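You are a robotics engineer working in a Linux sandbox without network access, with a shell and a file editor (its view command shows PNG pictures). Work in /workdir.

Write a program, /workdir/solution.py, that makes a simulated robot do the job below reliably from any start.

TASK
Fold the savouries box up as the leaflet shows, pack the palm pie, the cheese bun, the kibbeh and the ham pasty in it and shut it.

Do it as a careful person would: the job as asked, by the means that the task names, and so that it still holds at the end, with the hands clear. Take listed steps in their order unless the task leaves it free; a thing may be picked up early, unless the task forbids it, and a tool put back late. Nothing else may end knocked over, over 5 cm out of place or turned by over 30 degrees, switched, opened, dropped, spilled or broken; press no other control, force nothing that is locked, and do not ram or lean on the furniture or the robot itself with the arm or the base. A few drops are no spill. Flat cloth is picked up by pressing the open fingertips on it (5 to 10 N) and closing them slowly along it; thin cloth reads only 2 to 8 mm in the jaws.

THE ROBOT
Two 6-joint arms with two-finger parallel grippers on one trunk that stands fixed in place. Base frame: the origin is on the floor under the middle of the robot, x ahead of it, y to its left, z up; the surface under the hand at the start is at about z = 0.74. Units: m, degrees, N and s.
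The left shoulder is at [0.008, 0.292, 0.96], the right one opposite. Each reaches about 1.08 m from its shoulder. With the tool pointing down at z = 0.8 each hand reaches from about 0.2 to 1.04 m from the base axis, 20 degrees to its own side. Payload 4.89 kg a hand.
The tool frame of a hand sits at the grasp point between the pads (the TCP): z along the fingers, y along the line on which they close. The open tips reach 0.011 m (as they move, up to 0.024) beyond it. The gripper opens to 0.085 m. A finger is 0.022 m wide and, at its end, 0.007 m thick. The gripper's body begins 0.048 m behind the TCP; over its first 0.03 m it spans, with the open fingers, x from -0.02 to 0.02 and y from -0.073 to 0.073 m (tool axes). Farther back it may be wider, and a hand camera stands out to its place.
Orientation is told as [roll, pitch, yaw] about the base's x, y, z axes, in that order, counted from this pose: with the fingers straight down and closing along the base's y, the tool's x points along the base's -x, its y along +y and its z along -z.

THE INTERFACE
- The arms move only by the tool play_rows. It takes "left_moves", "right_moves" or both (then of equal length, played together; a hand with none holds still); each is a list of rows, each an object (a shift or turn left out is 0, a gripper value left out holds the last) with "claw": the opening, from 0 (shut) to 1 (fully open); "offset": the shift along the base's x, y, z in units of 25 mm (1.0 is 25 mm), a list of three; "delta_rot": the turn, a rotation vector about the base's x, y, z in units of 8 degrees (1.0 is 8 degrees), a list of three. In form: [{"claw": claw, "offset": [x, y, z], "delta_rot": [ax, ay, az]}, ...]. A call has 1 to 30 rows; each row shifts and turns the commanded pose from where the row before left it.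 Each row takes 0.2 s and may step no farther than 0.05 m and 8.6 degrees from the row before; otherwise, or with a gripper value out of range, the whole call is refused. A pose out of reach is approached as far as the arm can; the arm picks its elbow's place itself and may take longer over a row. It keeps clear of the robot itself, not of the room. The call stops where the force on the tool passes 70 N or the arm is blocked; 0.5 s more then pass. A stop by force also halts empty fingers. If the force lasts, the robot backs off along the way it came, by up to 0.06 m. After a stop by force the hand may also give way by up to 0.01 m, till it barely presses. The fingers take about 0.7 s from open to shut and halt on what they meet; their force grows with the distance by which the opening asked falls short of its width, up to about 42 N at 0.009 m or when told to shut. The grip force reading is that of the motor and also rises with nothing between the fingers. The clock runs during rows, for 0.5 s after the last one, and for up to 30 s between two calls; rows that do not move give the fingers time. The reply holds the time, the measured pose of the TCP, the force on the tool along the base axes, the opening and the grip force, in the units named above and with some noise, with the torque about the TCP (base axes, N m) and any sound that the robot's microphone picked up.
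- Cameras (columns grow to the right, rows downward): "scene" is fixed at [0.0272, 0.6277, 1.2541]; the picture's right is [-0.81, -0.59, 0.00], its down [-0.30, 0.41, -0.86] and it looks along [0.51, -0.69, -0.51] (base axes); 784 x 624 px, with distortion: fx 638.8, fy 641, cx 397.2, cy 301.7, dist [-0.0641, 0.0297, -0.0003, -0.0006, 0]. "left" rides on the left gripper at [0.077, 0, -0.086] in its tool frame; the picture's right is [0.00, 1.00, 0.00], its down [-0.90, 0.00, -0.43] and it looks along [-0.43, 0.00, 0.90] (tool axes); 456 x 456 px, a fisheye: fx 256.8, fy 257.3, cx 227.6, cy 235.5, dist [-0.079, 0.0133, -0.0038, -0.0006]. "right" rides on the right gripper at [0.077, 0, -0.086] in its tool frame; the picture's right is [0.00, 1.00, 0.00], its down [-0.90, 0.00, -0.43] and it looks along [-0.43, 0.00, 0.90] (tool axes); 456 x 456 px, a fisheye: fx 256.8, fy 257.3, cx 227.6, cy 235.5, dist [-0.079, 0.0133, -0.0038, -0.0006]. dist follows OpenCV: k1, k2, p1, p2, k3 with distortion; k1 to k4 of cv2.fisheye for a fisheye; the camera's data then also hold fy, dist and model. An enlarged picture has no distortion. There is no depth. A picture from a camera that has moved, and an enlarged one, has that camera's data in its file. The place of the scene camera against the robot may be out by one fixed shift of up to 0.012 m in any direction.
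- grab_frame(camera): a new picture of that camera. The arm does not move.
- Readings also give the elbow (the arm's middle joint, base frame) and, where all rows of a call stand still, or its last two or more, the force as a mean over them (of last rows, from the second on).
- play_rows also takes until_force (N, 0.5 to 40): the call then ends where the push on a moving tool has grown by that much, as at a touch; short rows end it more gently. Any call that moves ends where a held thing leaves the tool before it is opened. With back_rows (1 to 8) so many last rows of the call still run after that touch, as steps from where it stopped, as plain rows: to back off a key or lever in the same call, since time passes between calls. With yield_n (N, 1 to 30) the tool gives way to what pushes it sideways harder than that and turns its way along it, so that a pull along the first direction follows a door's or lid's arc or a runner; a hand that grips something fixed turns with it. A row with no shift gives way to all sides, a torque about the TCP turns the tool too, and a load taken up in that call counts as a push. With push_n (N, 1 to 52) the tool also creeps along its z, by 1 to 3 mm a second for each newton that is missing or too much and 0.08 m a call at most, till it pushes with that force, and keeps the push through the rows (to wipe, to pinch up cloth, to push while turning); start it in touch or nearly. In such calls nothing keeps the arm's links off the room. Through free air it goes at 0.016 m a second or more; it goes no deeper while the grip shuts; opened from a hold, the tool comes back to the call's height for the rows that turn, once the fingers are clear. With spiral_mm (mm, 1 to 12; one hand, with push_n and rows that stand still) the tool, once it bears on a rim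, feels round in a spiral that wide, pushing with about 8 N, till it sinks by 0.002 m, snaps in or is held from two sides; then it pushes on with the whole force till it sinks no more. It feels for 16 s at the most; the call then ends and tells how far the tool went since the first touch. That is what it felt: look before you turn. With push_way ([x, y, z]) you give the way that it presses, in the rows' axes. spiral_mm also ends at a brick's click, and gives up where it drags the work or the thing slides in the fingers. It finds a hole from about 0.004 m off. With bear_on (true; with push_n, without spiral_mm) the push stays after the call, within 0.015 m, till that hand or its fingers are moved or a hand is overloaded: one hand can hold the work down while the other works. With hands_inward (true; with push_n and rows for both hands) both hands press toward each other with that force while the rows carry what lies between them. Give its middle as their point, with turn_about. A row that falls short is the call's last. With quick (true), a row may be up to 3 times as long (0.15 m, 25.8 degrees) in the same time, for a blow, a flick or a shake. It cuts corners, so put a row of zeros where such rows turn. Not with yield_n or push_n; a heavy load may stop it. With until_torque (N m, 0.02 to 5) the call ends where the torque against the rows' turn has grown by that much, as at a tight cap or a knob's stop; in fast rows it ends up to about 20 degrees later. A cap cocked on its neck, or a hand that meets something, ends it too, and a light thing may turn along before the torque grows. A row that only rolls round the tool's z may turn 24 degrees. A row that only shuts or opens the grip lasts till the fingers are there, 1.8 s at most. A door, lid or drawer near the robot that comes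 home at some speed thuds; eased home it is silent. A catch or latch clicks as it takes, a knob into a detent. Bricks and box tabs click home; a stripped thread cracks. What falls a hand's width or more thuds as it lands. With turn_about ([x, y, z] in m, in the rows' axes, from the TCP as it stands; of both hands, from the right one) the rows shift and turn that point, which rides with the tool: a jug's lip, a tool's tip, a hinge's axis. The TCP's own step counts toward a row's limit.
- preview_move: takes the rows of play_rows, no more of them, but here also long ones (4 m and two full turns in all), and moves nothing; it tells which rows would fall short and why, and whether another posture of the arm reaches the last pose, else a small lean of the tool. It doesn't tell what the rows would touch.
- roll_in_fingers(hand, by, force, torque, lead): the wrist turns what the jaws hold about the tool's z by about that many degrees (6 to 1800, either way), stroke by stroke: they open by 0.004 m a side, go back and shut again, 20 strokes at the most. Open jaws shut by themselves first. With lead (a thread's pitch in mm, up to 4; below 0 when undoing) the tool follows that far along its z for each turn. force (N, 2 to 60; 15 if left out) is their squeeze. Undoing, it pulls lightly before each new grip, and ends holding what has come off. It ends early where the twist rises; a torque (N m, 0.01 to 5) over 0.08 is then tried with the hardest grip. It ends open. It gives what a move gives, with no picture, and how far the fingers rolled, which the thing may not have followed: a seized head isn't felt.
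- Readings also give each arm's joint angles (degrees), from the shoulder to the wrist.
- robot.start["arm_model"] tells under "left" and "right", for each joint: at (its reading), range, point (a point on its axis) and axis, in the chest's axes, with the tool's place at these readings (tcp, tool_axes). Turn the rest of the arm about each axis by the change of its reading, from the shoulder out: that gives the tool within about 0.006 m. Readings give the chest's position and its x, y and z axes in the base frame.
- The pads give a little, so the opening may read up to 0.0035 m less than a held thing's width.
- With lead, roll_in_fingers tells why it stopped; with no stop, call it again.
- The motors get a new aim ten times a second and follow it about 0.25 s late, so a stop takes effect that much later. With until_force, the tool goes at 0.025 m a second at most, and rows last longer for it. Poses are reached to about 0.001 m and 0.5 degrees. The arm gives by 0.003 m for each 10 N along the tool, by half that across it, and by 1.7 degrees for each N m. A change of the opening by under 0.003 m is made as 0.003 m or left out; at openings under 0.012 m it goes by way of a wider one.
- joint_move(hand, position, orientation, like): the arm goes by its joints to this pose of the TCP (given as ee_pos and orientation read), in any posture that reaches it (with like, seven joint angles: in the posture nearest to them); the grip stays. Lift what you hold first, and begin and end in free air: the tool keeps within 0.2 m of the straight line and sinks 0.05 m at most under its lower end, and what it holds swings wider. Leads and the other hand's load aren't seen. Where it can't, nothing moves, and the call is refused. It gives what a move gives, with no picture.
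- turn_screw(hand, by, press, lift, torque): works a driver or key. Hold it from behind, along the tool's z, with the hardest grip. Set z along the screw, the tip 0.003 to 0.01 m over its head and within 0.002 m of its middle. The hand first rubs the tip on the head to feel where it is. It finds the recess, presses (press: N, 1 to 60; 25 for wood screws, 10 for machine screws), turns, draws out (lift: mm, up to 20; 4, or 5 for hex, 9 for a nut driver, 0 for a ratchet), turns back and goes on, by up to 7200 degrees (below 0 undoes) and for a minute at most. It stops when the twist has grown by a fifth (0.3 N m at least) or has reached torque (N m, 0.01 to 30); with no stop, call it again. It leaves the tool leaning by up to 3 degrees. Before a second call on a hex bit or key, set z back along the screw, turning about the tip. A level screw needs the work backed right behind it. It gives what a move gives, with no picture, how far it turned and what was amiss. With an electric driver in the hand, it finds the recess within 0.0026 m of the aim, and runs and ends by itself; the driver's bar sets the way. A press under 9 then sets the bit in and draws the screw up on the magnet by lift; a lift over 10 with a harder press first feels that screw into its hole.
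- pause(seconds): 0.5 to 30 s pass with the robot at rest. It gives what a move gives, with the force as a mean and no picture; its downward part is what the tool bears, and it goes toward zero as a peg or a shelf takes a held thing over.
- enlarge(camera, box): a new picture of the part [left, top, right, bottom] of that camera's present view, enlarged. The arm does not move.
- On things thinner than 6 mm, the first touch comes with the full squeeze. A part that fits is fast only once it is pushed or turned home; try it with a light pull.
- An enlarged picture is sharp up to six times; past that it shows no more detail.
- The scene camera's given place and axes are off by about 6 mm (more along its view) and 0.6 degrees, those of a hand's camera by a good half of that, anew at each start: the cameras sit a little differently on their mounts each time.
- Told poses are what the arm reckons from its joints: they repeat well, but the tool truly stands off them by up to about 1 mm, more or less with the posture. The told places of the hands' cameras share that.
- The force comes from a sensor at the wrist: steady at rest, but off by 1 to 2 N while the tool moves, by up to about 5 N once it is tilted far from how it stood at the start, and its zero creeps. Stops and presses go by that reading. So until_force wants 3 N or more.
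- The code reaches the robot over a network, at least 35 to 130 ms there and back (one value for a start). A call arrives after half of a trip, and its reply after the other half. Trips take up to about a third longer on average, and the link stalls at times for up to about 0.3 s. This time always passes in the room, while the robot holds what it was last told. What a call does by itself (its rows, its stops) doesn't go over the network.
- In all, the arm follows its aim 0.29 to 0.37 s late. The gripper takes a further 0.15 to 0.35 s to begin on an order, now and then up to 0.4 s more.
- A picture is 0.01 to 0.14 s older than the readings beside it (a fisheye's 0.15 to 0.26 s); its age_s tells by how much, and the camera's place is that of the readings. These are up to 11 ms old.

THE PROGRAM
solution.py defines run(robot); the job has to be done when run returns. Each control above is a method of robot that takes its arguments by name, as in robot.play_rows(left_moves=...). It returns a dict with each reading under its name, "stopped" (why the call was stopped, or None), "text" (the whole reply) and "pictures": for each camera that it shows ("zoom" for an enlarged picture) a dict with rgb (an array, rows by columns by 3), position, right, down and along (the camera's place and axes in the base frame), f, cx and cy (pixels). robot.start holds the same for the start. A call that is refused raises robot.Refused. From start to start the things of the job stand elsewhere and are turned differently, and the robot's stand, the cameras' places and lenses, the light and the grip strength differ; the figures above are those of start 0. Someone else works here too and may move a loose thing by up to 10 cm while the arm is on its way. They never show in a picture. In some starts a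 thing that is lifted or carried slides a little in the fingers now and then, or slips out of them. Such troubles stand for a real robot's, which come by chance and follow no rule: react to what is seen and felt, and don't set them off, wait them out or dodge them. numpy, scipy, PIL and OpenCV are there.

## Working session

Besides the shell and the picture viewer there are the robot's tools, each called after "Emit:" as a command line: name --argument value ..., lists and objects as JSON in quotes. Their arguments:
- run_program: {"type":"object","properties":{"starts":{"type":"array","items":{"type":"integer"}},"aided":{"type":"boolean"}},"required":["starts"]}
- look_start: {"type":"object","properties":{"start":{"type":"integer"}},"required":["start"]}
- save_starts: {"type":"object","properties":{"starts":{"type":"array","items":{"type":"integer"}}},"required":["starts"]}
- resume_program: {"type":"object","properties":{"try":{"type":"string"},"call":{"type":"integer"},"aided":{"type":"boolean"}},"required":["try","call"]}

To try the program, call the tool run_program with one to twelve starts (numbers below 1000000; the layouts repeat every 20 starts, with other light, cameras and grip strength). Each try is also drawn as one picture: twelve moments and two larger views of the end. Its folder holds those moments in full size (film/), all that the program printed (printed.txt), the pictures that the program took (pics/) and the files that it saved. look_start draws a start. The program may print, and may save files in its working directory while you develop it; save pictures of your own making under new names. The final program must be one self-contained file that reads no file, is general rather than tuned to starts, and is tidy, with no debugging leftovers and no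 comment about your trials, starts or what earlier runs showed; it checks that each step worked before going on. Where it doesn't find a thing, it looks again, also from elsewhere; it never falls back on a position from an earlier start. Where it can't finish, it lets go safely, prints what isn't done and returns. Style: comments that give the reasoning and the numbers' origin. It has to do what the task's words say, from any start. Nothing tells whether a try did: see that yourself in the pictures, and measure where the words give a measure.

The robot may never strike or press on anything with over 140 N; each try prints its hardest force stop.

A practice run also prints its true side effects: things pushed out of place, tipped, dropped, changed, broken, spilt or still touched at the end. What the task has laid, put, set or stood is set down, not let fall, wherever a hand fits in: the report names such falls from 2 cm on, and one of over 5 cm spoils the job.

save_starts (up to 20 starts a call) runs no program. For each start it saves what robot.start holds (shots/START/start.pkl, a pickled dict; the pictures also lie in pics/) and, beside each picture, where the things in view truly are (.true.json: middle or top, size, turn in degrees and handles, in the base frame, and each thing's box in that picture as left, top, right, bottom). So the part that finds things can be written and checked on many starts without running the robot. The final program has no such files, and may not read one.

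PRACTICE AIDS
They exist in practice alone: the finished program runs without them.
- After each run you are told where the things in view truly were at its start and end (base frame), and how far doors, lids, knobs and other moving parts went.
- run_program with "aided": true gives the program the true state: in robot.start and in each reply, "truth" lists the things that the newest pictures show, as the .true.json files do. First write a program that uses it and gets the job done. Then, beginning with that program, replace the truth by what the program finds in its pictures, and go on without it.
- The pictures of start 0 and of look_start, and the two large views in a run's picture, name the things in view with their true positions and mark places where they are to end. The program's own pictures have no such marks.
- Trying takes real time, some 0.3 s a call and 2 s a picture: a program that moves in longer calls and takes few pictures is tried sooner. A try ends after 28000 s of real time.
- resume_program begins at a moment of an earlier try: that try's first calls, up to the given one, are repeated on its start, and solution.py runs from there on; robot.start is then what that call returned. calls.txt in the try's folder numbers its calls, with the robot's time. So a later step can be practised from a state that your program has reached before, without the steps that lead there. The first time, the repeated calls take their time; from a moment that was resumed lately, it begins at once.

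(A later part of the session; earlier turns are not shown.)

```bash
cd /workdir && cat src/e_paths.py
```

```text
# ----------------------------------------------------------------------------------------------
# The fingers' paths for each fold, in the box frame.
#
# The card is light, so one hand presses it to the table while the other folds. A crease gives at
# about 0.18 N m and springs back to about 0.62 * (the angle it was bent to - 15), so each is bent
# well past where it has to stay. The front hand works from the -y end, the back hand from +y.
# ----------------------------------------------------------------------------------------------

FRONT, BACK = -1, 1
RISE = Way(above=125)  # with the TCP this high the fingertips pass over the walls
PRESS = 8  # arm, finger and card give this much to a push of about 14 N on an edge


def park(end, away=0, height=190):
    """Above its own end of the box, where a hand's camera sees all of it."""
    y = -140 - away if end == FRONT else 260
    return [Way(above=height - 20), Way(vec(0, y, height), tool(Y * end), OPEN)]


@dataclass(eq=False)
class Hold:
    """Shut fingers pressed on the card at x = 0, with the wrist leaning out of the other's way."""
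    y: float
    end: int
    lean: float
    camera: np.ndarray
    press: float = 42

    def at(self, z, **pace):
        return tip_at((0, self.y, CARD + z), tool(self.camera, Y * self.end, self.lean), 0, **pace)

    def path(self):
        return [self.at(125), self.at(15), self.at(5), self.at(-5, step=7)]


SIDE_HOLDS = {end: Hold(45 * end, end, 22, Y * end) for end in (FRONT, BACK)}
BACK_HOLD = Hold(45, BACK, 30, -X)  # edgewise, to pass between the two back ears
WALL_HOLD = Hold(118, BACK, 30, -X, 35)
LID_HOLD = Hold(165, FRONT, 22, -Y)


@dataclass
class Lever:
    """A panel that lies flat, to be raised by the pad of the outer finger.

    No finger gets under card on a table. The pad is pressed against the panel's edge instead, hard
    enough for friction to carry the edge up. The crease then stays bent a little, and there is
    room to push from beneath.
    """
    name: object
    crease: np.ndarray
    out: np.ndarray
    length: float
    camera: np.ndarray
    width: float = 47  # keeps the other finger, which the lean lifts, off the card

    def pad(self, r, z, lean=6, **pace):
        """The pad's tip `r` outside the crease and `z` above the table."""
        return tip_at(self.crease + self.out * r + Z * z, tool(self.camera, self.out, lean), self.width,
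                      self.out, **pace)

    def hover(self):
        return self.pad(self.length + 8, 130)

    def press_edge(self, sink=0):
        """Slide the pad along the table, aiming PRESS mm past the edge."""
        edge = self.length
        return [RISE, self.hover(), self.pad(edge + 8, 12), self.pad(edge + 8, 4),
                self.pad(edge + 7, -0.7, rows=2), self.pad(edge - PRESS, -0.7 - sink, step=5)]

    def lift(self, top, squeeze, z):
        """Carry the edge round the crease, aiming `squeeze` inside its circle and a little ahead."""
        return [self.pad((self.length - squeeze - min(1.5, a / 6)) * cs(a)[0],
                         z + (self.length - squeeze * 0.8) * cs(a)[1] + min(1.5, a * 0.35))
                for a in np.arange(0, top + 0.1, 2.5)]

    def get_under(self, top):
        edge = self.length
        return [self.pad(edge * cs(top)[0] + 8, edge * cs(top)[1] + 1, rows=2),
                self.pad(edge + 5, edge * cs(top)[1] * 0.6), self.pad(edge + 5, 2.5, rows=2), self.pad(edge, 2.5)]

    def bend(self, angle, raised=0, **pace):
        """Where the pad holds the panel at an angle: first under its edge, then tip on its back."""
        c, s = cs(angle)
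        if angle < 84:
            below, lead = np.interp(angle, (10, 84), (7, 10)), np.interp(angle, (10, 45, 75), (4, 3, 0))
            r, z = self.length * c + 1.5 * s - lead - 0.1 * below, 1.5 + self.length * s - below
        else:
            r, z = (self.length - 9) * c + 1.5 * s, 1.5 + (self.length - 9) * s - 1.5 * c
        return self.pad(r, z + raised, **pace)

    def push_over(self, peak):
        return [self.bend(a) for a in (*range(10, 45, 5), *range(45, peak - 3, 9), peak)]

    def push_again(self, rest, peak, dwell):
        """Bend a panel that stands at `rest` once more, and hold it there: the crease creeps."""
        first = int(np.clip(rest - 25, 10, 70))
        return [RISE, self.bend(first, 100), self.bend(first, 20), self.bend(first, step=10),
                *[self.bend(a) for a in range(first + 8, peak - 6, 9)], self.bend(peak, rows=3), Way(rows=dwell)]

    def let_back(self, peak):
        return [*[self.bend(a) for a in np.arange(peak - 15, 0.62 * peak - 35, -15)], Way(by=Z * 30), RISE]

    def outline(self, peak):
        return self.press_edge() + self.push_over(peak)


def side_lever(sx, end):
    return Lever(('side', sx), vec(HALF * sx, 35 * end, 0), X * sx, WALL, Y * end)


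def wing_lever(sx):
    return Lever(('wing', sx), vec(LID_HALF * sx, 240, 0), X * sx, 46, Y)


def inner_lever(camera):
    return Lever('inner wall', vec(0, -138, 0), -Y, 56, camera)


def front_lever(camera):
    return Lever('front wall', vec(0, -HALF, 0), -Y, 112.4, camera)


FLAP_LEVER = Lever('flap', vec(0, LID_END, 0), Y, 45.4, -X)


def ear_path(sx, sy, side=62):
    """Sweep an ear in with the back of the inner finger, then pinch it flat against its side.

    The push is low down and far out on the ear. Else the side, whose crease is already broken,
    would give way instead.
    """
    def at(inward, along, width, z=20, lean=8, **pace):
        leaning = turn(np.cross(Z, X * sx), lean) @ vec(-inward * sx, along * sy, z)
        return tip_at(vec(HALF * sx, EAR * sy, 1.5) + leaning, tool(Y * sy, X * sx, lean), width, -X * sx, **pace)

    # It starts upright and nearly shut, which keeps the wrist close to the box. The fingers lag
    # behind the arm, so they get time wherever the opening changes.
    clear = -WALL * cs(side)[0] - 21
    return [RISE, at(clear, 52, 14, 110, 0), Way(rows=2), at(clear, 52, 14, 25, 0), at(clear, 52, 14, 12, 0),
            at(-14, 52, 14, 9, step=10), at(2, 51, 14, 8, step=8), at(15, 43, 14, 10, step=8),
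            at(22, 32, 14, 16, step=8), at(22, 28, 50, rows=4), Way(rows=4), at(24, -24, 50, step=10),
            Way(rows=2), at(10.5, -26, 12, rows=4), Way(rows=4),
            at(24, -24, 50, rows=4), at(24, -24, 50, 70, step=20), RISE]


def front_chain(wall, top, inner, r=52.5):
    """(Outward, up) from the front crease to a point `r` along the inner wall, at these bends."""
    return vec(0, 1.5) + 53 * vec(*cs(wall)) + 6.9 * vec(*cs(wall + top)) + r * vec(*cs(wall + top + inner))


def raise_front_path(camera):
    """Push the lifted inner wall round till the front wall, which follows it, stands up."""
    def at(wall, rest, below, push):
        c, s = cs(wall + rest)
        if wall + rest < 90:
            r, z = front_chain(wall, 0.4 * rest, 0.6 * rest) - vec(0.1, 1) * below
        else:
            r, z = front_chain(wall, 0.4 * rest, 0.6 * rest, 52.5 - below)
        return pad(r + 1.5 * s - 0.4 * push + 1, z - 1.5 * c)

    pad, edge = front_lever(camera).pad, front_lever(camera).length + 1
    return [pad(106, 40, rows=2), pad(edge + 3, 24), pad(edge + 5, 2.5, rows=2), pad(edge, 2.5),
            *[at(0, a, np.interp(a, (10, 50), (7, 13)), np.interp(a, (10, 50), (10, 4))) for a in range(10, 56, 5)],
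            Way(rows=2), *[at(a, 55 - 0.1 * a, 13, 3) for a in range(4, 21, 4)],
            *[at(a, 55 - 0.2 * a, 13, 3) for a in range(25, 46, 5)],
            *[at(a, 55 - 0.25 * a, 13 + 0.2 * (a - 45), 2) for a in range(52, 95, 7)]]


def crease_top_path(camera):
    """Lean the front wall in on the ears and push just above its top, to break the upper crease."""
    def at(wall, top, inner, r, push=0, **pace):
        behind = vec(*cs(wall + top + inner + 90)) * (1.5 - 0.4 * push)
        return front_lever(camera).pad(*(front_chain(wall, top, inner, r) - behind), 16, **pace)

    return [at(75, 3, 25, 30, step=10), at(75, 3, 25, 10, step=10), at(85, 5, 25, 9), at(95, 6, 28, 9),
            at(103, 8, 30, 9, 3), at(109, 12, 34, 9, 8), Way(rows=3),
            at(109, 22, 36, 10, 10), at(109, 32, 36, 12, 10), at(109, 42, 36, 14, 9), Way(rows=3),
            at(109, 52, 34, 16, 8), at(109, 62, 32, 18, 7), at(109, 70, 30, 20, 6), Way(rows=6),
            at(100, 55, 25, 20), at(85, 45, 20, 20), at(70, 35, 18, 20), at(55, 25, 15, 20), at(40, 25, 15, 20),
            Way(by=Z * 70), Way(above=150)]


def nudge_path(sx):
    """Push a side nearly upright. Its crease rubs, so it stays at 70 from there, not at 54."""
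    def at(x, z, **pace):
        return tip_at((x * sx, -30, z), tool(-Y), 0, **pace)

    # The arm lags, so it waits till it is down: else the fingertips would land on the top edge.
    return [RISE, at(135, 115), Way(), at(135, 32), Way(rows=3), at(99, 32, step=12), Way(rows=2),
            at(125, 32, step=12), at(125, 115), Way()]


def brace_path():
    """Stand both sides upright by pressing down on the bevels of the two back ears at once."""
    def at(angle, dz, **pace):
        c, s = cs(angle)
        x, z = HALF + 47.2 * c - 48 * s, 1.5 + 47.2 * s + 48 * c
        return tip_at((0, EAR, z + dz), tool(Y), min(OPEN, 2 * (x - 7)), **pace)

    return [RISE, at(73, 50), at(73, 8), at(73, 0, step=4), *[at(a, -2) for a in range(75, 88, 3)],
            at(90, -3), at(92, -10, rows=3), Way(rows=2)]


def roll_path(camera):
    """Take the front wall between the fingers and close them, rolling the inner wall down inside."""
    def at(r, z, lean, width, finger=-Y, **pace):
        return tip_at((0, -HALF - r, z), tool(camera, -Y, lean), width, finger, **pace)

    def span(wall, top, inner, down, r, **pace):
        # The outer tip on the front wall, `down` from its top; the inner tip on the inner wall.
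        outer = vec(0, 1.5) + (53 - down) * vec(*cs(wall)) + 1.5 * vec(*cs(wall - 90))
        gap = front_chain(wall, top, inner, r) + 1.5 * vec(*cs(wall + top + inner - 90)) - outer
        return at(*outer, np.degrees(np.arctan2(gap[1], -gap[0])), np.hypot(*gap), **pace)

    def pinch(y, z, lean):
        # The inner tip at (y, z) from the front crease, the outer pad on the wall's top edge.
        return at(-y, z, -lean, (y + 1.5) * cs(lean)[0] + (54.5 - z) * cs(lean)[1], Y, rows=2)

    return [Way(above=150), at(85, 120, 35, 38), at(75, 40, 35, 38), at(50, 43, 35, 38, step=8),
            span(70, 45, 25, 2, 30, step=6), span(80, 58, 25, 6, 30, rows=2), span(87, 75, 25, 10, 30, rows=2),
            Way(rows=3), span(90, 90, 20, 14, 31, rows=2), span(90, 90, 32, 19, 32, rows=2),
            pinch(31.3, 32.2, 2), pinch(26.7, 28, 7), pinch(22.2, 25.2, 10), Way(rows=3),
            pinch(19.5, 25.3, 8.5), pinch(16.8, 25.5, 7), pinch(14.7, 26, 5), pinch(12.7, 26.3, 3.5), Way(rows=4),
            pinch(10, 26.8, 1.5), pinch(8, 27, 0), Way(rows=5), at(-3.3, 27, 0, 5, None, rows=4), Way(rows=2)]


def bite_path(camera, opening):
    """Pinch again lower down, where a weak grip has the leverage to drag the tabs over the base."""
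    def at(z, width, gap, **pace):
        return tip_at((0, -HALF - CARD / 2 + gap / 2, z), tool(camera), width, **pace)

    wide = opening + 9
    return [at(27, wide, wide - 2, rows=2), Way(rows=2), at(13, wide, wide - 2, step=5), Way(),
            at(13, 0, opening, rows=2), at(13, 0, 9.6, rows=5), Way(rows=4),
            at(13, 13, 9.6), Way(rows=2), at(27, 13, 9.6, step=5), Way(), at(27, 4, 9.6), Way(rows=3)]


def seat_way(camera, z, out=55, y=-77, lean=30, **pace):
    """Shut fingers on the top of the front wall, beside the pinching hand and off its camera."""
    return tip_at(vec(0, y, z) - camera * out, tool(-camera, -camera, lean), 0, **pace)


def seat_approach(camera):
    return [seat_way(camera, 105, 40, 130, 0), seat_way(camera, 78, 58, -10), seat_way(camera, 72)]


def seat_path(camera):
    # The hand may have to turn the long way round, so it first draws back from the other one.
    return [Way(by=Z * 20, step=8), RISE, Way(by=Y * 52), *seat_approach(camera),
            seat_way(camera, 56, step=4), seat_way(camera, 50, step=3), Way()]


def front_way(y, z, lean, **pace):
    """The front hand, wide open, with the sides of its fingertips toward the box."""
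    c, s = cs(lean)
    return tip_at((0, y - 11 * c, z - 11 * s), tool(-Y, -Y, lean), 70, **pace)


def tipped(point, angle):
    """Where a point of the box's body is when that is tipped about the back crease."""
    crease = PANELS['base'].crease
    return crease + turn(-X, angle) @ (point - crease)


def tip_over_path():
    """Fold the back crease by pushing the body over onto the held back wall, then ease it back."""
    def at(angle, gap, **pace):
        _, y, z = tipped(vec(0, -HALF - CARD / 2 - gap, 28), angle)
        return front_way(y, z, max(0, 20 - angle / 4), **pace)

    return [RISE, front_way(-105, 110, 20), at(0, 20), Way(rows=2), at(0, 3, step=8), at(0, -4, step=4),
            *[at(a, -4) for a in range(3, 94, 3)], Way(rows=15),
            *[at(a, -3) for a in range(88, 43, -4)], at(44, 15, step=5), Way(above=200, step=20)]


def straddle_way(lid, back=1, z=40, **pace):
    """The back hand astride the rear corner: one tip on the back wall, the other on the lid."""
    c, s = cs(lid)
    lean = 90 - lid + np.degrees(np.arcsin((1.5 * (1 - c) + (54.7 - z) * s) / OPEN))
    return tip_at((0, HALF + 1.5 + back, z), tool(-X, Y, lean), OPEN, Y, **pace)


def straddle_path():
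    """Come under the end of the leaning lid, push it up and run down its back to the corner."""
    def at(r, angle, **pace):
        return tip_at(vec(0, HALF, 0) + r * vec(0, *cs(angle)), straddle_way(48).axes, OPEN, -Y, **pace)

    return [at(290, 42), at(232, 21), *[at(197, a, step=15) for a in range(25, 68, 6)],
            straddle_way(48, 100, step=12), straddle_way(48, 30, step=8), straddle_way(48, step=6)]


def side_grip_way(sx, end, tilt=0, lean=0, raised=0, width=2, **pace):
    """Fingers round the middle of a raised side: the one handle that the flat card offers."""
    axes = tool(Y * end, Y, tilt - lean)
    return tip_at(tipped(vec(HALF * sx, -10, 22), tilt) - axes[:, 2] * raised, axes, width, **pace)
```

```bash
cd /workdir && cat src/d_arms.py src/f_plan.py; cat dv.py mk.sh sm
```

```text
# ----------------------------------------------------------------------------------------------
# Moving: waypoints for the fingertips, played as rows.
# ----------------------------------------------------------------------------------------------

OPEN = 85.0
GIVE = 0.35  # mm that an arm gives for each newton, as measured at the fingertips
WORLD = Box(0, 0, 0)  # the base frame, raised to the table top
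SIDE = {'left': 1, 'right': -1}


def tip_depth(width):
    """How far the fingertips reach past the TCP: they swing on links of 57 mm as they open."""
    return np.sqrt(57.15 ** 2 - (width / 2 - 5.5) ** 2) - 32.7


def tool(camera, toward=None, lean=0):
    """Axes of a hand that points down, with its camera to one side and its wrist leaning over."""
    axes = np.stack([camera, np.cross(-Z, camera), -Z], 1)
    return turn(np.cross(Z, toward), lean) @ axes if lean else axes


@dataclass
class Way:
    """A waypoint of the TCP. What is left out stays as it was, so Way() waits for a row."""
    place: np.ndarray = None
    axes: np.ndarray = None
    width: float = None
    by: np.ndarray = None  # a shift from the waypoint before
    above: float = None  # rise to at least this height
    rows: int = 1  # take at least so many rows (of 0.2 s)
    step: float = 45.0  # and go at most so far in one


def tip_offset(axes, width, finger):
    side = 0 if finger is None else np.sign(finger @ axes[:, 1])
    return axes @ vec(0, side * width / 2, tip_depth(width))


def tip_at(point, axes, width, finger=None, **pace):
    """Put the tip of the pad on the side `finger` at a point; with no finger, the middle of both."""
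    return Way(np.array(point, float) - tip_offset(axes, width, finger), axes, width, **pace)


def arm_posture(hand, place, axes):
    """For world poses of a hand: the arm's stretch, its last joint's angle, and its wrist's points.

    From the arm model: the wrist centre is 242 up the tool. The forearm's plane passes 134 outside
    it, through the shoulder. The second wrist joint is 100 from the centre, square to the tool,
    and the first is beside it in that plane. The stretch is from the shoulder to that one.
    """
    side, up = SIDE[hand], -axes[..., 2]
    shoulder, centre = vec(60, 420 * side, 960), place + 242 * up
    x, y, _ = np.moveaxis(centre - shoulder, -1, 0)
    plane = np.arctan2(y, x) + side * np.arcsin(134 / np.maximum(np.hypot(x, y), 135))
    across = np.stack([-np.sin(plane), np.cos(plane), 0 * plane], -1)
    link = np.cross(up, across)
    second = centre + 100 * link / np.linalg.norm(link, axis=-1, keepdims=True)
    first = second + 134 * side * across
    twist = wrap(np.degrees(np.arctan2(-axes[..., 1, 0], -axes[..., 0, 0]) - plane))
    points = [place + 170 * up, centre, (centre + second) / 2, second, (second + first) / 2, first]
    return np.linalg.norm(first - shoulder, axis=-1), twist, np.stack(points, -2)


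class Arms:
    """Both arms, with the aim that each was last given and the newest readings."""

    def __init__(self, robot):
        self.robot, self.readings = robot, robot.start
        self.aims = {hand: self.pose(hand) for hand in HANDS}
        self.widths = dict.fromkeys(HANDS)
        self.loaded = None  # the hand that carries something: no waypoint opens it
        self.clicks = 0  # how many the microphone has picked up

    def settle(self, seconds=0.5):
        self.readings = self.robot.pause(seconds=seconds)

    def pose(self, hand):
        angles = Rotation.from_euler('xyz', self.readings[hand + '_orientation'], degrees=True)
        return np.array(self.readings[hand + '_ee_pos']) * 1000, angles.as_matrix() @ tool(-X)

    def opening(self, hand):
        return self.readings[hand + '_gripper_width'] * 1000

    def squeeze(self, hand):
        return self.readings[hand + '_finger_force']

    def force(self, hand, frame):
        return np.array(self.readings[hand + '_force']) @ frame.axes

    def tip(self, hand, frame, finger=None):
        place, axes = self.pose(hand)
        return frame.to_box(place) + tip_offset(frame.axes.T @ axes, self.opening(hand), finger)

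    def path(self, hand, ways, frame):
        """The aim (place, axes, width) for each row along the waypoints."""
        (place, axes), width, path = self.aims[hand], self.widths[hand], []
        for way in ways:
            goal = place.copy() if way.place is None else frame.to_world(way.place)
            if way.by is not None:
                goal += frame.axes @ way.by
            if way.above is not None:
                goal[2] = max(goal[2], TABLE + way.above)
            goal_axes = axes if way.axes is None else frame.axes @ way.axes
            if way.width is not None and hand != self.loaded:
                width = way.width
            # Of the two ways round, take the one that keeps the last joint within its range.
            spin = wrap(np.degrees(np.angle((goal_axes[:2, 0] @ (1, 1j)) / (axes[:2, 0] @ (1, 1j)))))
            twist = arm_posture(hand, goal, goal_axes)[1] - arm_posture(hand, place, axes)[1]
            spin += 360 * round((twist - spin) / 360)
            tilt = Rotation.from_matrix((turn(Z, spin) @ axes).T @ goal_axes).as_rotvec()
            degrees = abs(spin) + np.degrees(np.linalg.norm(tilt))
            rows = int(np.ceil(max(way.rows, np.linalg.norm(goal - place) / way.step, degrees / 8.4) - 1e-6))
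            for share in np.arange(1, rows + 1) / rows:
                between = turn(Z, spin * share) @ axes @ Rotation.from_rotvec(tilt * share).as_matrix()
                path.append((place + (goal - place) * share, between, width))
            place, axes = goal, goal_axes
        return path

    def play(self, paths, **options):
        """One call of play_rows."""
        moves, kept = {}, (dict(self.aims), dict(self.widths))
        for hand, path in paths.items():
            rows = moves[hand + '_moves'] = []
            for place, axes, width in path:
                before, before_axes = self.aims[hand]
                change = Rotation.from_matrix(axes @ before_axes.T).as_rotvec()
                rows.append({'offset': list((place - before) / 25), 'delta_rot': list(np.degrees(change) / 8)})
                if width is not None and width != self.widths[hand]:
                    rows[-1]['claw'] = min(1.0, width / 85.3)
                self.aims[hand], self.widths[hand] = (place, axes), width
        try:
            self.readings = self.robot.play_rows(**moves, **options)
        except self.robot.Refused as refusal:
            self.aims, self.widths = kept
            raise Trouble(f'the robot refused a move ({refusal})') from refusal
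        self.clicks += self.readings['text'].count('click')
        if self.readings['stopped'] or 'out of reach' in self.readings['text']:
            self.forget_aims()

    def forget_aims(self):
        """After a stop the robot goes on from where the hands are, not from where they were sent."""
        self.aims = {hand: self.pose(hand) for hand in HANDS}
        self.widths = dict.fromkeys(HANDS)

    def trim_aims(self):
        """A stop under load leaves an aim a few mm off. A free hand at rest shows by how much."""
        for hand in HANDS:
            (place, axes), (aim, aim_axes) = self.pose(hand), self.aims[hand]
            off = np.linalg.norm(place - aim) > 1.5 or np.linalg.norm(axes - aim_axes) > 0.025
            if off and np.linalg.norm(self.force(hand, WORLD)) < 5:
                self.aims[hand] = place, axes

    def move(self, ways, frame):
        """Play waypoints for one hand or for both together."""
        paths = {hand: self.path(hand, ways.get(hand) or [Way()], frame) for hand in HANDS}
        length = max(map(len, paths.values()))
        paths = {hand: path + path[-1:] * (length - len(path)) for hand, path in paths.items()}
        done, restarts = 0, 0
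        while done < length:
            self.play({hand: path[done:done + 30] for hand, path in paths.items()})
            text = self.readings['text']
            if 'held thing left' in text and not self.loaded and restarts < 6:
                # Card that springs off the fingers counts as that too. The caller checks the result.
                done += int(re.search(r'in row (\d+)', text).group(1)) - 1
                restarts += 1
            elif self.readings['stopped'] or 'out of reach' in text:
                raise Trouble(f"a move fell short ({self.readings['stopped'] or 'out of reach'})")
            else:
                done += 30


# ----------------------------------------------------------------------------------------------
# Planning: where the box has to stand for the hands to reach round it and touch nothing else.
# ----------------------------------------------------------------------------------------------

def hands_for(yaw):
    """Which hand works from which end of the box: each from the end nearer to it."""
    return {FRONT: 'right', BACK: 'left'} if cs(yaw)[0] > 0 else {FRONT: 'left', BACK: 'right'}


def skew(yaw):
    """How far the box is from lying square before the robot, where the arms cross least."""
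    return abs(wrap(2 * yaw)) / 2


def hand_corners(way):
    """The outermost points of a hand: fingers, knuckles, their flare, the body and the camera."""
    half, tip = way.width / 2, tip_depth(way.width)
    corners = [(x, y * side, z) for side in (-1, 1) for x, y, z in (
        (11, half + 14, tip - 3), (-11, half + 14, tip - 3), (0, half + 32, tip - 44),
        (14, 63 + 0.3 * half, -72), (-14, 63 + 0.3 * half, -72),
        (100, 15, -86), (-55, 15, -85), (40, 40, -200), (-40, 40, -200))]
    return way.place + np.array(corners) @ way.axes.T


def hand_gap(points, way):
    """How far the nearest of these points is from a hand's fingers, knuckles, body and camera."""
    half, tip = way.width / 2, tip_depth(way.width)
    local = (points - way.place) @ way.axes
    local[:, 1] = abs(local[:, 1])
    blocks = (((-11, half, tip - 42), (11, half + 14, tip)),
              ((-14, half, tip - 60), (14, half + 32, tip - 42)),
              ((-20, 0, -100), (20, 76, -48)), ((-55, 0, -400), (100, 40, -85)))
    return min(np.maximum(low - local, local - high).max(1).min() for low, high in blocks)


def thinned(rows, cell):
    return rows[np.unique(np.round(rows / cell), axis=0, return_index=True)[1]]


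def card_points(box):
    """Points round all the panels as they are bent now, in the box frame."""
    return thinned(box.to_box(np.vstack(box.faces()[::2])), 14)


def upright_points(box):
    """Points all over the card that stands up from the table, in the world."""
    points = np.vstack([ring.mean(0) + (ring - ring.mean(0)) * share
                        for ring in box.faces()[1::2] for share in (1, 0.7, 0.4, 0.1)])
    return thinned(points[points[:, 2] > TABLE + 10], 5)


def placed(points, poses):
    """Points of the box frame in the world, for each of many poses (x, y, yaw)."""
    c, s = (v[:, None] for v in cs(poses[:, 2]))
    x, y, z = points.T
    return np.stack([poses[:, :1] + c * x - s * y, poses[:, 1:2] + s * x + c * y, TABLE + z + 0 * c], -1)


def reach(phase, hands, poses):
    """For poses of the box, the mm that the arms have to spare along the waypoints of a phase."""
    turns, spare, wrists = np.array([turn(Z, yaw) for yaw in poses[:, 2]]).reshape(-1, 1, 3, 3), [], []
    for end, ways in phase.items():
        tcp = placed(np.array([way.place for way in ways]), poses)
        stretch, twist, wrist = arm_posture(hands[end], tcp, turns @ [way.axes for way in ways])
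        # The wrist meets the shoulder under 160, the arm is straight at 817, the last joint stops
        # at 175, and the arms' shelf ends about 200 ahead of the base.
        spare += [stretch - 160, (805 - stretch) / 2, (173 - abs(twist)) * 3, tcp[..., 0] - 230]
        wrists.append(wrist)
    # The robot refuses to bring the axes of the two wrists closer than about 95.
    for moving, still in permutations(wrists, 2):
        gaps = np.linalg.norm(moving[:, :, :, None] - still[:, -1:, None], axis=-1)
        spare.append(gaps.min((2, 3)) - 98)
    return np.hstack(spare).min(1)


class Needs:
    """What a step needs: room for its phases, and table under the base and the card up to a y.

    A phase is the waypoints of the hand at each end. One hand at a time goes along them.
    """

    def __init__(self, *phases, borne_to=HALF):
        self.phases = [{end: list({tuple(np.round(way.place / 12)): way
                                   for way in ways if way.place is not None}.values())
                        for end, ways in phase.items()} for phase in phases]
        self.borne = np.array([(x, y, 0) for x in (-60, 60) for y in (-HALF, borne_to)])
        self.corners = thinned(np.vstack([hand_corners(way) for phase in self.phases
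                                          for ways in phase.values() for way in ways]), 14)

    def margin(self, room, box, poses):
        """For poses (x, y, yaw) of the box, the mm to spare at the tightest spot."""
        margin = room.on_table(placed(self.borne, poses)).min(1)
        # The card may lie closer to other things than a hand may pass them.
        for points, bonus in ((card_points(box), 10), (self.corners, 0)):
            near = margin > -15
            gaps = room.clearance(placed(points, poses[near])).min(1)
            margin[near] = np.minimum(margin[near], gaps + bonus)
        for phase in self.phases:
            near = margin > -15
            margin[near] = np.minimum(margin[near], reach(phase, hands_for(box.yaw), poses[near]))
        return margin


@dataclass
class Either:
    """What a step needs that can be done in more than one way."""
    choices: list

    def margin(self, room, box, poses):
        return np.max([needs.margin(room, box, poses) for needs in self.choices], 0)


def front_needs(camera):
    """Locking the front wall, with the front hand's camera to this side."""
    return Needs({BACK: BACK_HOLD.path(),
                  FRONT: [*inner_lever(camera).press_edge(), *raise_front_path(camera),
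                          *nudge_path(-1), *nudge_path(1)]},
                 {BACK: brace_path(), FRONT: roll_path(camera)},
                 {BACK: seat_path(camera), FRONT: roll_path(camera)[-2:]})


def best_place(room, box, needs):
    """A pose that serves as many of the coming steps as any and can be slid to."""
    here = vec(box.x, box.y, box.yaw)
    square = 180 * round(box.yaw / 180)
    poses = np.array([(x, y, square + yaw) for x in range(330, 720, 10) for y in range(-150, 500, 15)
                      for yaw in range(-35, 36, 5)], float)
    margin = needs[0].margin(room, box, poses)
    poses, margin = poses[margin > -8], margin[margin > -8]
    points = card_points(box)
    least = min(room.clearance(box.to_world(points)).min() - 1, 5)
    for share in np.linspace(0.1, 0.9, 9):
        clear = room.clearance(placed(points, here + (poses - here) * share)).min(1) > least
        poses, margin = poses[clear], margin[clear]
    for later in needs[1:]:
        keep = margin > 18
        both = np.minimum(margin[keep], later.margin(room, box, poses[keep]))
        if both.max(initial=0) <= 18:
            break
        poses, margin = poses[keep], both
    worth = (np.minimum(margin, 32) - 0.15 * skew(poses[:, 2])
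             - 0.02 * np.linalg.norm((poses - here) * (1, 1, 2), axis=1))
    return Box(*poses[worth.argmax()], box.bend) if len(poses) else box


#!/usr/bin/env python3
"""dv.py [from=RUN:CALL] [stop=N] [tries=N]: development build"""
import sys,glob,pickle,base64,subprocess
o=dict(a.split('=') for a in sys.argv[1:])
s=''.join(open(f).read() for f in sorted(glob.glob('/workdir/src/[a-z]_*.py')))
F=[]
for x in filter(None,o.get('from','').split(',')):
    r,k,c=x.split(':'); d=glob.glob(f'/workdir/runs/{r}*start{k}')[0]; S=pickle.load(open(d+'/states.pkl','rb'))
    S[int(c)][1]['box'][3].pop('inner wall',None)
    F.append((int(c),S[int(c)],S['first'],[float(l.split()[1]) for l in open(d+'/calls.txt') if l.split()[0]==c][0]))
fr=f"pickle.loads(base64.b64decode({base64.b64encode(pickle.dumps(F))!r}))"
s+=f"\n_FROMS={fr}\n_STOP={o.get('stop',99)}\n_TRIES={o.get('tries',9)}\n"
s+=open(o['extra']).read() if 'extra' in o else ''
open('/workdir/solution.py','w').write(s); compile(s,'solution.py','exec')
#!/bin/sh
cd /workdir; : > solution.py; for n in "$@"; do cat src/$n*.py >> solution.py; done; python3 -m py_compile solution.py
#!/bin/sh
# sm RUN : one summary per start
for d in /workdir/runs/$1_start*; do echo "${d##*_start}: $(grep -E '^(== DONE|>>>|GIVE|Traceback|  plan)' $d/log.txt | sed -E 's/== DONE ([0-9]+) .* at call ([0-9]+),.*/\1@\2/; s/^>>> (.{0,110}).*/<\1>/; s/  plan .*-> (\([^)]*\)).*/\1/' | tr '\n' ' ')"; done
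```

```bash
cd /workdir && cat src/c_vision.py
```

```text
# ----------------------------------------------------------------------------------------------
# Seeing: the white card is told from the teal table by colour, and the model is laid on its edges.
# ----------------------------------------------------------------------------------------------

TEAL_STEP = 0.48  # log of (green + blue) / red is this much higher on the table than on the card
MOUNT_ERROR = {'scene': (6, 0.6), 'left': (4, 0.4), 'right': (4, 0.4)}  # from the task


class View:
    """A picture, its camera, and the correction of that camera's mount (shift and turn)."""

    def __init__(self, camera, picture, mount):
        self.camera, self.picture, self.mount = camera, picture, mount
        self.place = np.array(picture['position']) * 1000
        self.axes = np.stack([picture[k] for k in ('right', 'down', 'along')], 1)
        self.rgb = np.asarray(picture['rgb'], np.float32)
        red, cyan = self.rgb[..., 0] + 10, self.rgb[..., 1:].mean(2) + 10
        ratio, light = np.log(cyan / red), self.rgb.mean(2)
        # The table fills much of any picture, so it gives the colour cast and the exposure.
        table = (ratio > 0.15) & (light > 50)
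        if table.sum() < 500:
            table = light > 50
        level = np.percentile(ratio[table], 70)
        self.light = light / np.median(light[table])  # table 1, card 1.6, the hands under 0.5
        self.teal = (ratio - level) / TEAL_STEP + 1  # table 1, card 0, food and floor below
        blue = cv2.blur(np.log((self.rgb[..., 2] + 10) / (self.rgb[..., 1] + 10)), (3, 3))
        self.blue = blue - np.median(blue[table & (self.teal > 0.8)])  # the arms' caps are at 0.2
        self.bare = (self.teal > 0.68) & (self.light > 0.5) & (abs(self.blue) < 0.1)
        self.card = (abs(self.teal) < 0.45) & (self.light > 0.7)
        # Linear in the pixel values, and zero on card in any shade: blur leaves its edges in place.
        self.tint = cyan - red * np.exp(level - TEAL_STEP)
        # Change of shade and of colour from pixel to pixel, by columns and by rows, off the hands.
        shades = cv2.GaussianBlur(np.float32(np.dstack([np.log(self.light + 0.1), ratio])), (0, 0), 0.8)
        off_hands = cv2.dilate(cv2.morphologyEx(np.uint8(self.light < 0.45), cv2.MORPH_OPEN, np.ones((5, 5))), np.ones((9, 9))) == 0
        self.slopes = np.dstack(np.gradient(shades, axis=(1, 0))) * off_hands[..., None]

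    def project(self, points, mount=None):
        """Pixels of world points; those behind the lens or beyond its field fall off the picture."""
        mount = self.mount if mount is None else mount
        tilt = Rotation.from_rotvec(np.radians(mount[3:])).as_matrix()
        x, y, z = np.moveaxis(((points - self.place) @ self.axes - mount[:3]) @ tilt, -1, 0)
        k, off = self.picture['dist'], np.hypot(x, y) + 1e-9
        angle = np.minimum(np.arctan2(off, z), 1.2)
        if self.picture['model'] == 'fisheye':
            scale = angle * np.polyval([*k[3::-1], 1], angle ** 2) / off
            u, v = x * scale, y * scale
        else:
            u, v = x / off * np.tan(angle), y / off * np.tan(angle)
            r2 = np.minimum(u * u + v * v, 1.5)
            scale = np.polyval([k[4], k[1], k[0], 1], r2)
            u, v = (u * scale + 2 * k[2] * u * v + k[3] * (r2 + 2 * u * u),
                    v * scale + 2 * k[3] * u * v + k[2] * (r2 + 2 * v * v))
        p = self.picture
        return np.stack([p['f'] * u + p['cx'], p['fy'] * v + p['cy']], -1)

    def at(self, image, pixels):
        pixels = np.asarray(pixels, np.float32)
        return cv2.remap(image.astype(np.float32), pixels[..., 0], pixels[..., 1], cv2.INTER_LINEAR)

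    def cover(self, rings):
        """Mask of the pixels covered by flat polygons."""
        mask = np.zeros(self.light.shape, np.uint8)
        for ring in rings:
            # A ring behind the lens would come out as one round the whole picture.
            if (ring.mean(0) - self.place) @ self.axes[:, 2] > 0:
                cv2.fillPoly(mask, [np.int32(np.round(self.project(ring) * 8))], 1, shift=3)
        return mask


def find_edges(view, box, reach):
    """Pair points on the model's silhouette with card-to-table edges up to `reach` pixels off.

    Gives the points (panel numbers and flat coordinates), the edges' pixels and their normals.
    """
    frames, found = box.frames(), []
    for number, name in enumerate(PANELS):
        axes, shift = frames[name]
        points, normals = RIMS[name]
        eye = (view.place - shift) @ axes
        for z, face in ((0, -Z), (CARD, Z)):
            # An edge is on a panel's silhouette if just one of the two faces it joins is seen.
            sight = eye - points - Z * z
            keep = (sight @ face > 0) != (np.sum(sight * normals, 1) > 0)
            flat, normal = points[keep] + Z * z, normals[keep]
            near = np.stack([flat, flat + np.cross(Z, normal), flat + normal + face], 1)
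            found.append((np.full(len(flat), number), flat, near @ axes.T + shift))
    numbers, flat, near = map(np.concatenate, zip(*found))
    pixel, along, outward = np.moveaxis(view.project(near), 1, 0)
    normal = (along - pixel)[:, ::-1] * (1, -1)
    normal *= np.sign(np.sum(normal * (outward - pixel), 1))[:, None]
    normal /= np.linalg.norm(normal, axis=1, keepdims=True) + 1e-9

    def profile(image, steps):
        return view.at(image, pixel[:, None] + normal[:, None] * steps[:, None])

    clear = profile(view.cover(box.faces()), vec(2, 3, 4.5)).max(1) < 0.5
    steps = np.arange(-reach - 3, reach + 3.1, 0.5)
    tint, teal, light = (profile(image, steps) for image in (view.tint, view.teal, view.light))
    inside, outside = slice(0, -12), slice(12, None)  # three pixels to either side of each place
    is_edge = ((teal[:, outside] > 0.65) & (teal[:, outside] - teal[:, inside] > 0.4)
               & (teal[:, inside] > -0.5) & (np.minimum(light[:, inside], light[:, outside]) > 0.5))
    rise = (tint[:, 8:-4] - tint[:, 4:-8]) * is_edge * (1 - 0.3 * abs(steps[6:-6]) / reach)
    best = rise.argmax(1)
    window = np.take_along_axis(tint, best[:, None] + np.arange(13), 1)
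    low, high = window[:, :2].mean(1), window[:, -2:].mean(1)
    share = np.clip((window - low[:, None]) / np.maximum(high - low, 1)[:, None], 0, 1)
    offset = steps[best + 6] + (0.5 - share).sum(1) * 0.5
    good = clear & (rise.max(1) > 8) & (best > 0) & (best < rise.shape[1] - 1)
    return numbers[good], flat[good], (pixel + normal * offset[:, None])[good], normal[good]


@dataclass
class Fit:
    box: Box
    edges: int  # how many edge points agree with it
    doubt: dict  # standard error of 'x', 'y', 'yaw' and of each crease that was left free


def fit_box(box, views, loose=(), slack=3, calibrate=False, reaches=(10, 5, 3, 2)):
    """Move the model, and bend its `loose` creases, till its silhouette lies on the edges seen.

    With `calibrate` the cameras' mounts are corrected along with it: a blank of known size, seen
    with the hand turned several ways, fixes all six errors of a mount.
    """
    mounts = {view.camera: view.mount for view in views} if calibrate else {}
    names = ['x', 'y', 'yaw', *loose]
    start = vec(box.x, box.y, box.yaw, *(box.bend.get(n, 0) for n in loose), *np.zeros(6 * len(mounts)))
    spread = vec(30, 30, 10, *[slack] * len(loose), *np.repeat([MOUNT_ERROR[c] for c in mounts], 3))
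    values = vec(*start[:len(names)], *np.ravel(list(mounts.values())))

    def unpack(v):
        return (Box(*v[:3], {**box.bend, **dict(zip(loose, v[3:]))}),
                dict(zip(mounts, v[len(names):].reshape(-1, 6))))

    def misses(v, edges):
        model, trial = unpack(v)
        frames = model.frames()
        axes, shifts = (np.array([frames[name][i] for name in PANELS]) for i in (0, 1))
        return np.concatenate([
            np.sum(normal * (view.project(np.einsum('nij,nj->ni', axes[n], flat) + shifts[n],
                                          trial.get(view.camera)) - pixel), 1)
            for view, (n, flat, pixel, normal) in zip(views, edges)])

    for reach in reaches:
        edges = [find_edges(view, unpack(values)[0], reach) for view in views]
        miss = misses(values, edges)
        slopes = np.stack([misses(values + step, edges) - miss for step in np.eye(len(values)) * 0.01], 1) * 100
        change = np.zeros(len(values))
        for _ in range(6):
            # Wrong pairs fade out. Neighbours share their errors, so each counts as 1.5 px.
            weight = 1 / (1 + ((miss + slopes @ change) / (reach / 3)) ** 2) ** 2 / 1.5 ** 2
            normal = slopes.T * weight @ slopes + np.diag(spread ** -2.0)
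            change = -np.linalg.solve(normal, slopes.T @ (weight * miss) + (values - start) / spread ** 2)
        values += change
        for camera, mount in unpack(values)[1].items():
            mounts[camera][:] = mount
    doubt = dict(zip(names, np.sqrt(np.diag(np.linalg.inv(normal)))))
    return Fit(unpack(values)[0], int(np.sum(abs(miss + slopes @ change) < 1)), doubt)


# A map of the table in cells of 4 mm, over all that the arms reach. Rows run along y.
CELL, CORNER = 4.0, vec(0, -800)
CELLS = np.stack([*np.meshgrid(np.arange(0, 1200, CELL), np.arange(-800, 1000, CELL)),
                  np.full((450, 300), TABLE)], -1)


def table_map(views):
    """For each cell, how many views show bare table there and how many something like card."""
    counts = np.zeros((2, *CELLS.shape[:2]), np.float32)
    for view in views:
        pixels = view.project(CELLS)
        counts += [view.at(mask, pixels) > 0.6 for mask in (view.bare, view.card)]
    return counts


def match_shape(evidence, rings, yaws):
    """Where a flat shape best covers +1 on the map and has -1 round it: score (1 at best), x, y, yaw."""
    size = int(max(np.linalg.norm(ring[:, :2], axis=1).max() for ring in rings) / CELL) + 6
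    padded = cv2.copyMakeBorder(np.float32(evidence), *[size] * 4, cv2.BORDER_CONSTANT)
    best = (-1, 0, 0, 0)
    for yaw in yaws:
        shape = np.zeros((2 * size + 1,) * 2, np.uint8)
        for ring in rings:
            corners = ring[:, :2] @ turn(Z, yaw)[:2, :2].T / CELL + size
            cv2.fillPoly(shape, [np.int32(np.round(corners))], 1)
        kernel = np.ones((9, 9), np.uint8)
        within, around = shape - cv2.erode(shape, kernel), cv2.dilate(shape, kernel) - shape
        pattern = 0.15 * shape / shape.sum() + 0.35 * within / within.sum() - 0.5 * around / around.sum()
        _, score, _, cell = cv2.minMaxLoc(cv2.matchTemplate(padded, np.float32(pattern), cv2.TM_CCORR))
        best = max(best, (score, *(CORNER + vec(*cell) * CELL), yaw))
    return best


def outline_evidence(view, rims, box, settled):
    """How well a picture shows each of many outlines (from Box.rims), in mm of clear edge.

    A raised panel often stands before other card or the floor. Its brown cut edge and its shade
    still show, so any kind of edge counts, but little where the `settled` panels account for it.
    """
    explained = np.zeros(view.light.shape, np.uint8)
    start, further = box.rims(settled)
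    dashes = np.stack([start + (further - start) * mm for mm in (-2.5, 2.5)], 1)
    cv2.polylines(explained, np.int32(np.round(view.project(dashes))), False, 1, 4)
    pixel, along = np.moveaxis(view.project(rims), 1, 0)
    length = np.linalg.norm(along - pixel, axis=-1) + 1e-9
    way = (along - pixel) / length[..., None]
    slopes = view.at(view.slopes, pixel).reshape(*length.shape, 2, 2)
    across, lengthwise = (np.linalg.norm(np.einsum('...i,...ij->...j', w, slopes), axis=-1)
                          for w in (way[..., ::-1] * (1, -1), way))
    edge = np.clip((across - lengthwise) / 0.06, 0, 1)
    evidence = edge * (1 - 0.7 * view.at(explained, pixel)) - (1 - edge) * view.at(view.bare, pixel)
    return np.sum(evidence * np.minimum(length, 1) * ~box.hides(settled, view.place, rims[:, 0]), 1) * 2.5


def sweep_creases(box, aims, views):
    """Bend creases, from the base outward, to where their panels' outlines show best.

    None stays much past the bend that was aimed at. A narrow wall is easily mistaken, so four
    guesses are kept for the next panel to decide.
    """
    unknown, guesses = [name for name in PANELS if name in aims], [(0, box)]
    while unknown:
        name = unknown.pop(0)
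        angles = np.arange(-4, aims[name] + 35, 1.5)
        riders, adrift = [name], set(unknown)
        for other, panel in PANELS.items():
            if panel.parent in adrift:
                adrift.add(other)
            elif panel.parent in riders and other not in adrift:
                riders.append(other)
        further = []
        for score, guess in guesses:
            rims = np.array([guess.bent({name: angle}).rims(riders) for angle in angles])
            settled = [other for other in PANELS if other not in (*riders, *adrift)]
            worth = score + sum(outline_evidence(view, rims, guess, settled) for view in views)
            # Where little is seen, the expected bend stands.
            worth -= 1.2 * np.minimum(abs(angles - box.bend.get(name, 0)), 40)
            peaks = np.flatnonzero(worth == maximum_filter1d(worth, 7))
            further += [(worth[i], guess.bent({name: angles[i]})) for i in peaks]
        guesses = sorted(further, key=lambda entry: -entry[0])[:4 if adrift else 1]
    return guesses[0][1]


def share_on_bare(box, views):
    """The share of the model that lies where the pictures show bare table: near 0 if it is right."""
    inside = [view.bare[cv2.erode(view.cover(box.faces()), np.ones((5, 5), np.uint8)) > 0] for view in views]
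    return np.concatenate(inside + [[True]]).mean()


def search_box(box, view):
    """Find the box anywhere on the table, from the shape that it hides as seen from one camera."""
    cast = [box.to_box(view.place + (ring - view.place) * (view.place[2] - TABLE) / (view.place[2] - ring[:, 2:]))
            for ring in box.faces()]
    bare, card = table_map([view])
    return Box(*match_shape(card - bare, cast, box.yaw + np.arange(-60, 61, 4))[1:], box.bend)


def oblong(half_x, half_y):
    return vec(half_x, half_y) * [(1, 1), (-1, 1), (-1, -1), (1, -1)]


class Room:
    """What limits the work: the table's edges, the tray, and the leaflet leaning on its stand."""
    TRAY = 90, 90, 36  # half sizes, and the height with the food on it
    LEAFLET = 96.5, 210, 265  # its board rises from the edge at -x and leans back 1 in 2

    def __init__(self):
        self.edges = self.tray = self.leaflet = None

    def update(self, views, box):
        """Whatever these views do not show well stays where it was last seen."""
        taken = np.zeros(CELLS.shape[:2], np.uint8)
        for ring in box.faces():
            cv2.fillPoly(taken, [np.int32((ring[:, :2] - CORNER) / CELL)], 1)
        if self.edges is None:
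            # The table is the hull of the bare patch round the box, as the hands see it from above.
            bare = np.uint8(table_map([v for v in views if v.camera in HANDS])[0] > 0)
            bare = cv2.morphologyEx(bare, cv2.MORPH_OPEN, np.ones((3, 3), np.uint8))
            labels = cv2.connectedComponents(bare | cv2.dilate(taken, np.ones((7, 7), np.uint8)))[1]
            self.edges = ConvexHull(CELLS[(labels == labels[taken > 0][0]) & (bare > 0)][:, :2]).equations
        # A cell that any view shows bare is free, whatever hides it from the others.
        bare, card = table_map(views)
        evidence = np.where(bare + taken > 0, -1, np.sign(card)) * (self.on_table(CELLS) > 0)
        score, *pose = match_shape(evidence, [oblong(*self.TRAY[:2])], range(-45, 45, 3))
        if score > 0.6:
            self.tray = Box(*pose)
        score, *pose = match_shape(evidence, [oblong(*self.LEAFLET[:2])], range(-90, 90, 2))
        if score > 0.3:  # it may reach over the table's far edge
            self.leaflet = Box(*pose)
            if self.leaflet.to_box(box.origin)[0] > 0:
                self.leaflet.yaw += 180

    def on_table(self, points):
        """How far inside the table's edges points are."""
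        return -np.max(points[..., :2] @ self.edges[:, :2].T + self.edges[:, 2], -1)

    def clearance(self, points):
        """How far points are from the tray and the leaflet."""
        x, y, z = np.moveaxis(self.tray.to_box(points), -1, 0)
        tray = np.maximum(np.maximum(abs(x), abs(y)) - self.TRAY[0], z - self.TRAY[2])
        x, y, z = np.moveaxis(self.leaflet.to_box(points), -1, 0)
        deep, wide, high = self.LEAFLET
        return np.minimum(tray, np.max([z / 2 - x - deep, x - deep, abs(y) - wide, z - high], 0))


# Typical (teal, blue) of things in the pictures. Brightness is left out: the hands cast shadows.
# The second orange is the gloss on the pie.
COLOURS = (('table', 1, 0), ('grey', 0, 0), ('orange', -1.4, -0.8), ('orange', -1.05, -0.55),
           ('yellow', -0.57, -0.39), ('brown', -1.06, -0.28))


@dataclass(frozen=True)
class Food:
    name: str
    colour: str
    length: float
    width: float
    waist: float  # the height above its foot at which it is widest
    touch: float  # the opening at which the pads hold it
    squeeze: float  # the least that the grip then reads
    grip: float  # height of the fingertips above its foot: below its widest, or it slips out
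    slot: tuple  # x, y and the way of its long axis in the box

    @property
    def round(self):
        return self.length < self.width + 5


# The slots leave 9 mm between the things, the opened fingers and the room that wings and flap take.
# The pie and the bun give 3 mm to a newton. The pasty's round side ends in a thin, low edge.
FOODS = (Food('palm pie', 'orange', 54, 53, 21, 49.3, 0.7, 6, (27, -23, 47)),
         Food('cheese bun', 'yellow', 45, 45, 14, 41.5, 0.5, 6, (25, 35, 75)),
         Food('kibbeh', 'brown', 62, 33, 14, 31.7, 1.4, 6, (-33, -32, 52)),
         Food('ham pasty', 'orange', 62, 37, 10, 35.9, 1.7, 0.8, (-32, 30, 51)))


def colour_mask(view, *colours):
    nearest = np.argmin([np.hypot(view.teal - teal, 1.5 * (view.blue - blue))
                         for _, teal, blue in COLOURS], 0)
    return np.array([name in colours for name, _, _ in COLOURS])[nearest]


def find_food(view, food, foot, room):
    """Where a thing whose foot is at this height lies, with x along its length; None if unseen."""
    mask, level = colour_mask(view, food.colour), Z * (foot + food.waist)
    evidence = (2 * view.at(mask, view.project(CELLS + level)) - 1) * (room.on_table(CELLS) > 0)
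    half = vec(food.length, food.width) / 2
    outline = np.stack(cs(np.arange(0, 360, 15)), 1) * half
    grid = np.stack([*np.mgrid[-42:43, -42:43], np.zeros((85, 85))], -1)
    within = np.sum((grid[..., :2] / (half + 7)) ** 2, -1) < 1
    for _ in range(2):
        score, *pose = match_shape(evidence, [outline], [0] if food.round else range(0, 180, 15))
        if score < 0.55:
            break
        place = Box(*pose)
        for _ in range(3):
            points = place.to_world(grid) + level
            points = points[within & (view.at(mask, view.project(points)) > 0.5)][:, :2]
            spreads, axes = np.linalg.eigh(np.cov(points.T))
            place = Box(*points.mean(0), np.degrees(np.arctan2(axes[1, 1], axes[0, 1])))
        # An ellipse is four standard deviations across. Its width tells the pasty from the pie.
        if abs(4 * np.sqrt(spreads[0]) - food.width) < 8:
            return place
        evidence[np.linalg.norm(CELLS - place.origin, axis=-1) < 30] = -1
    return None
```

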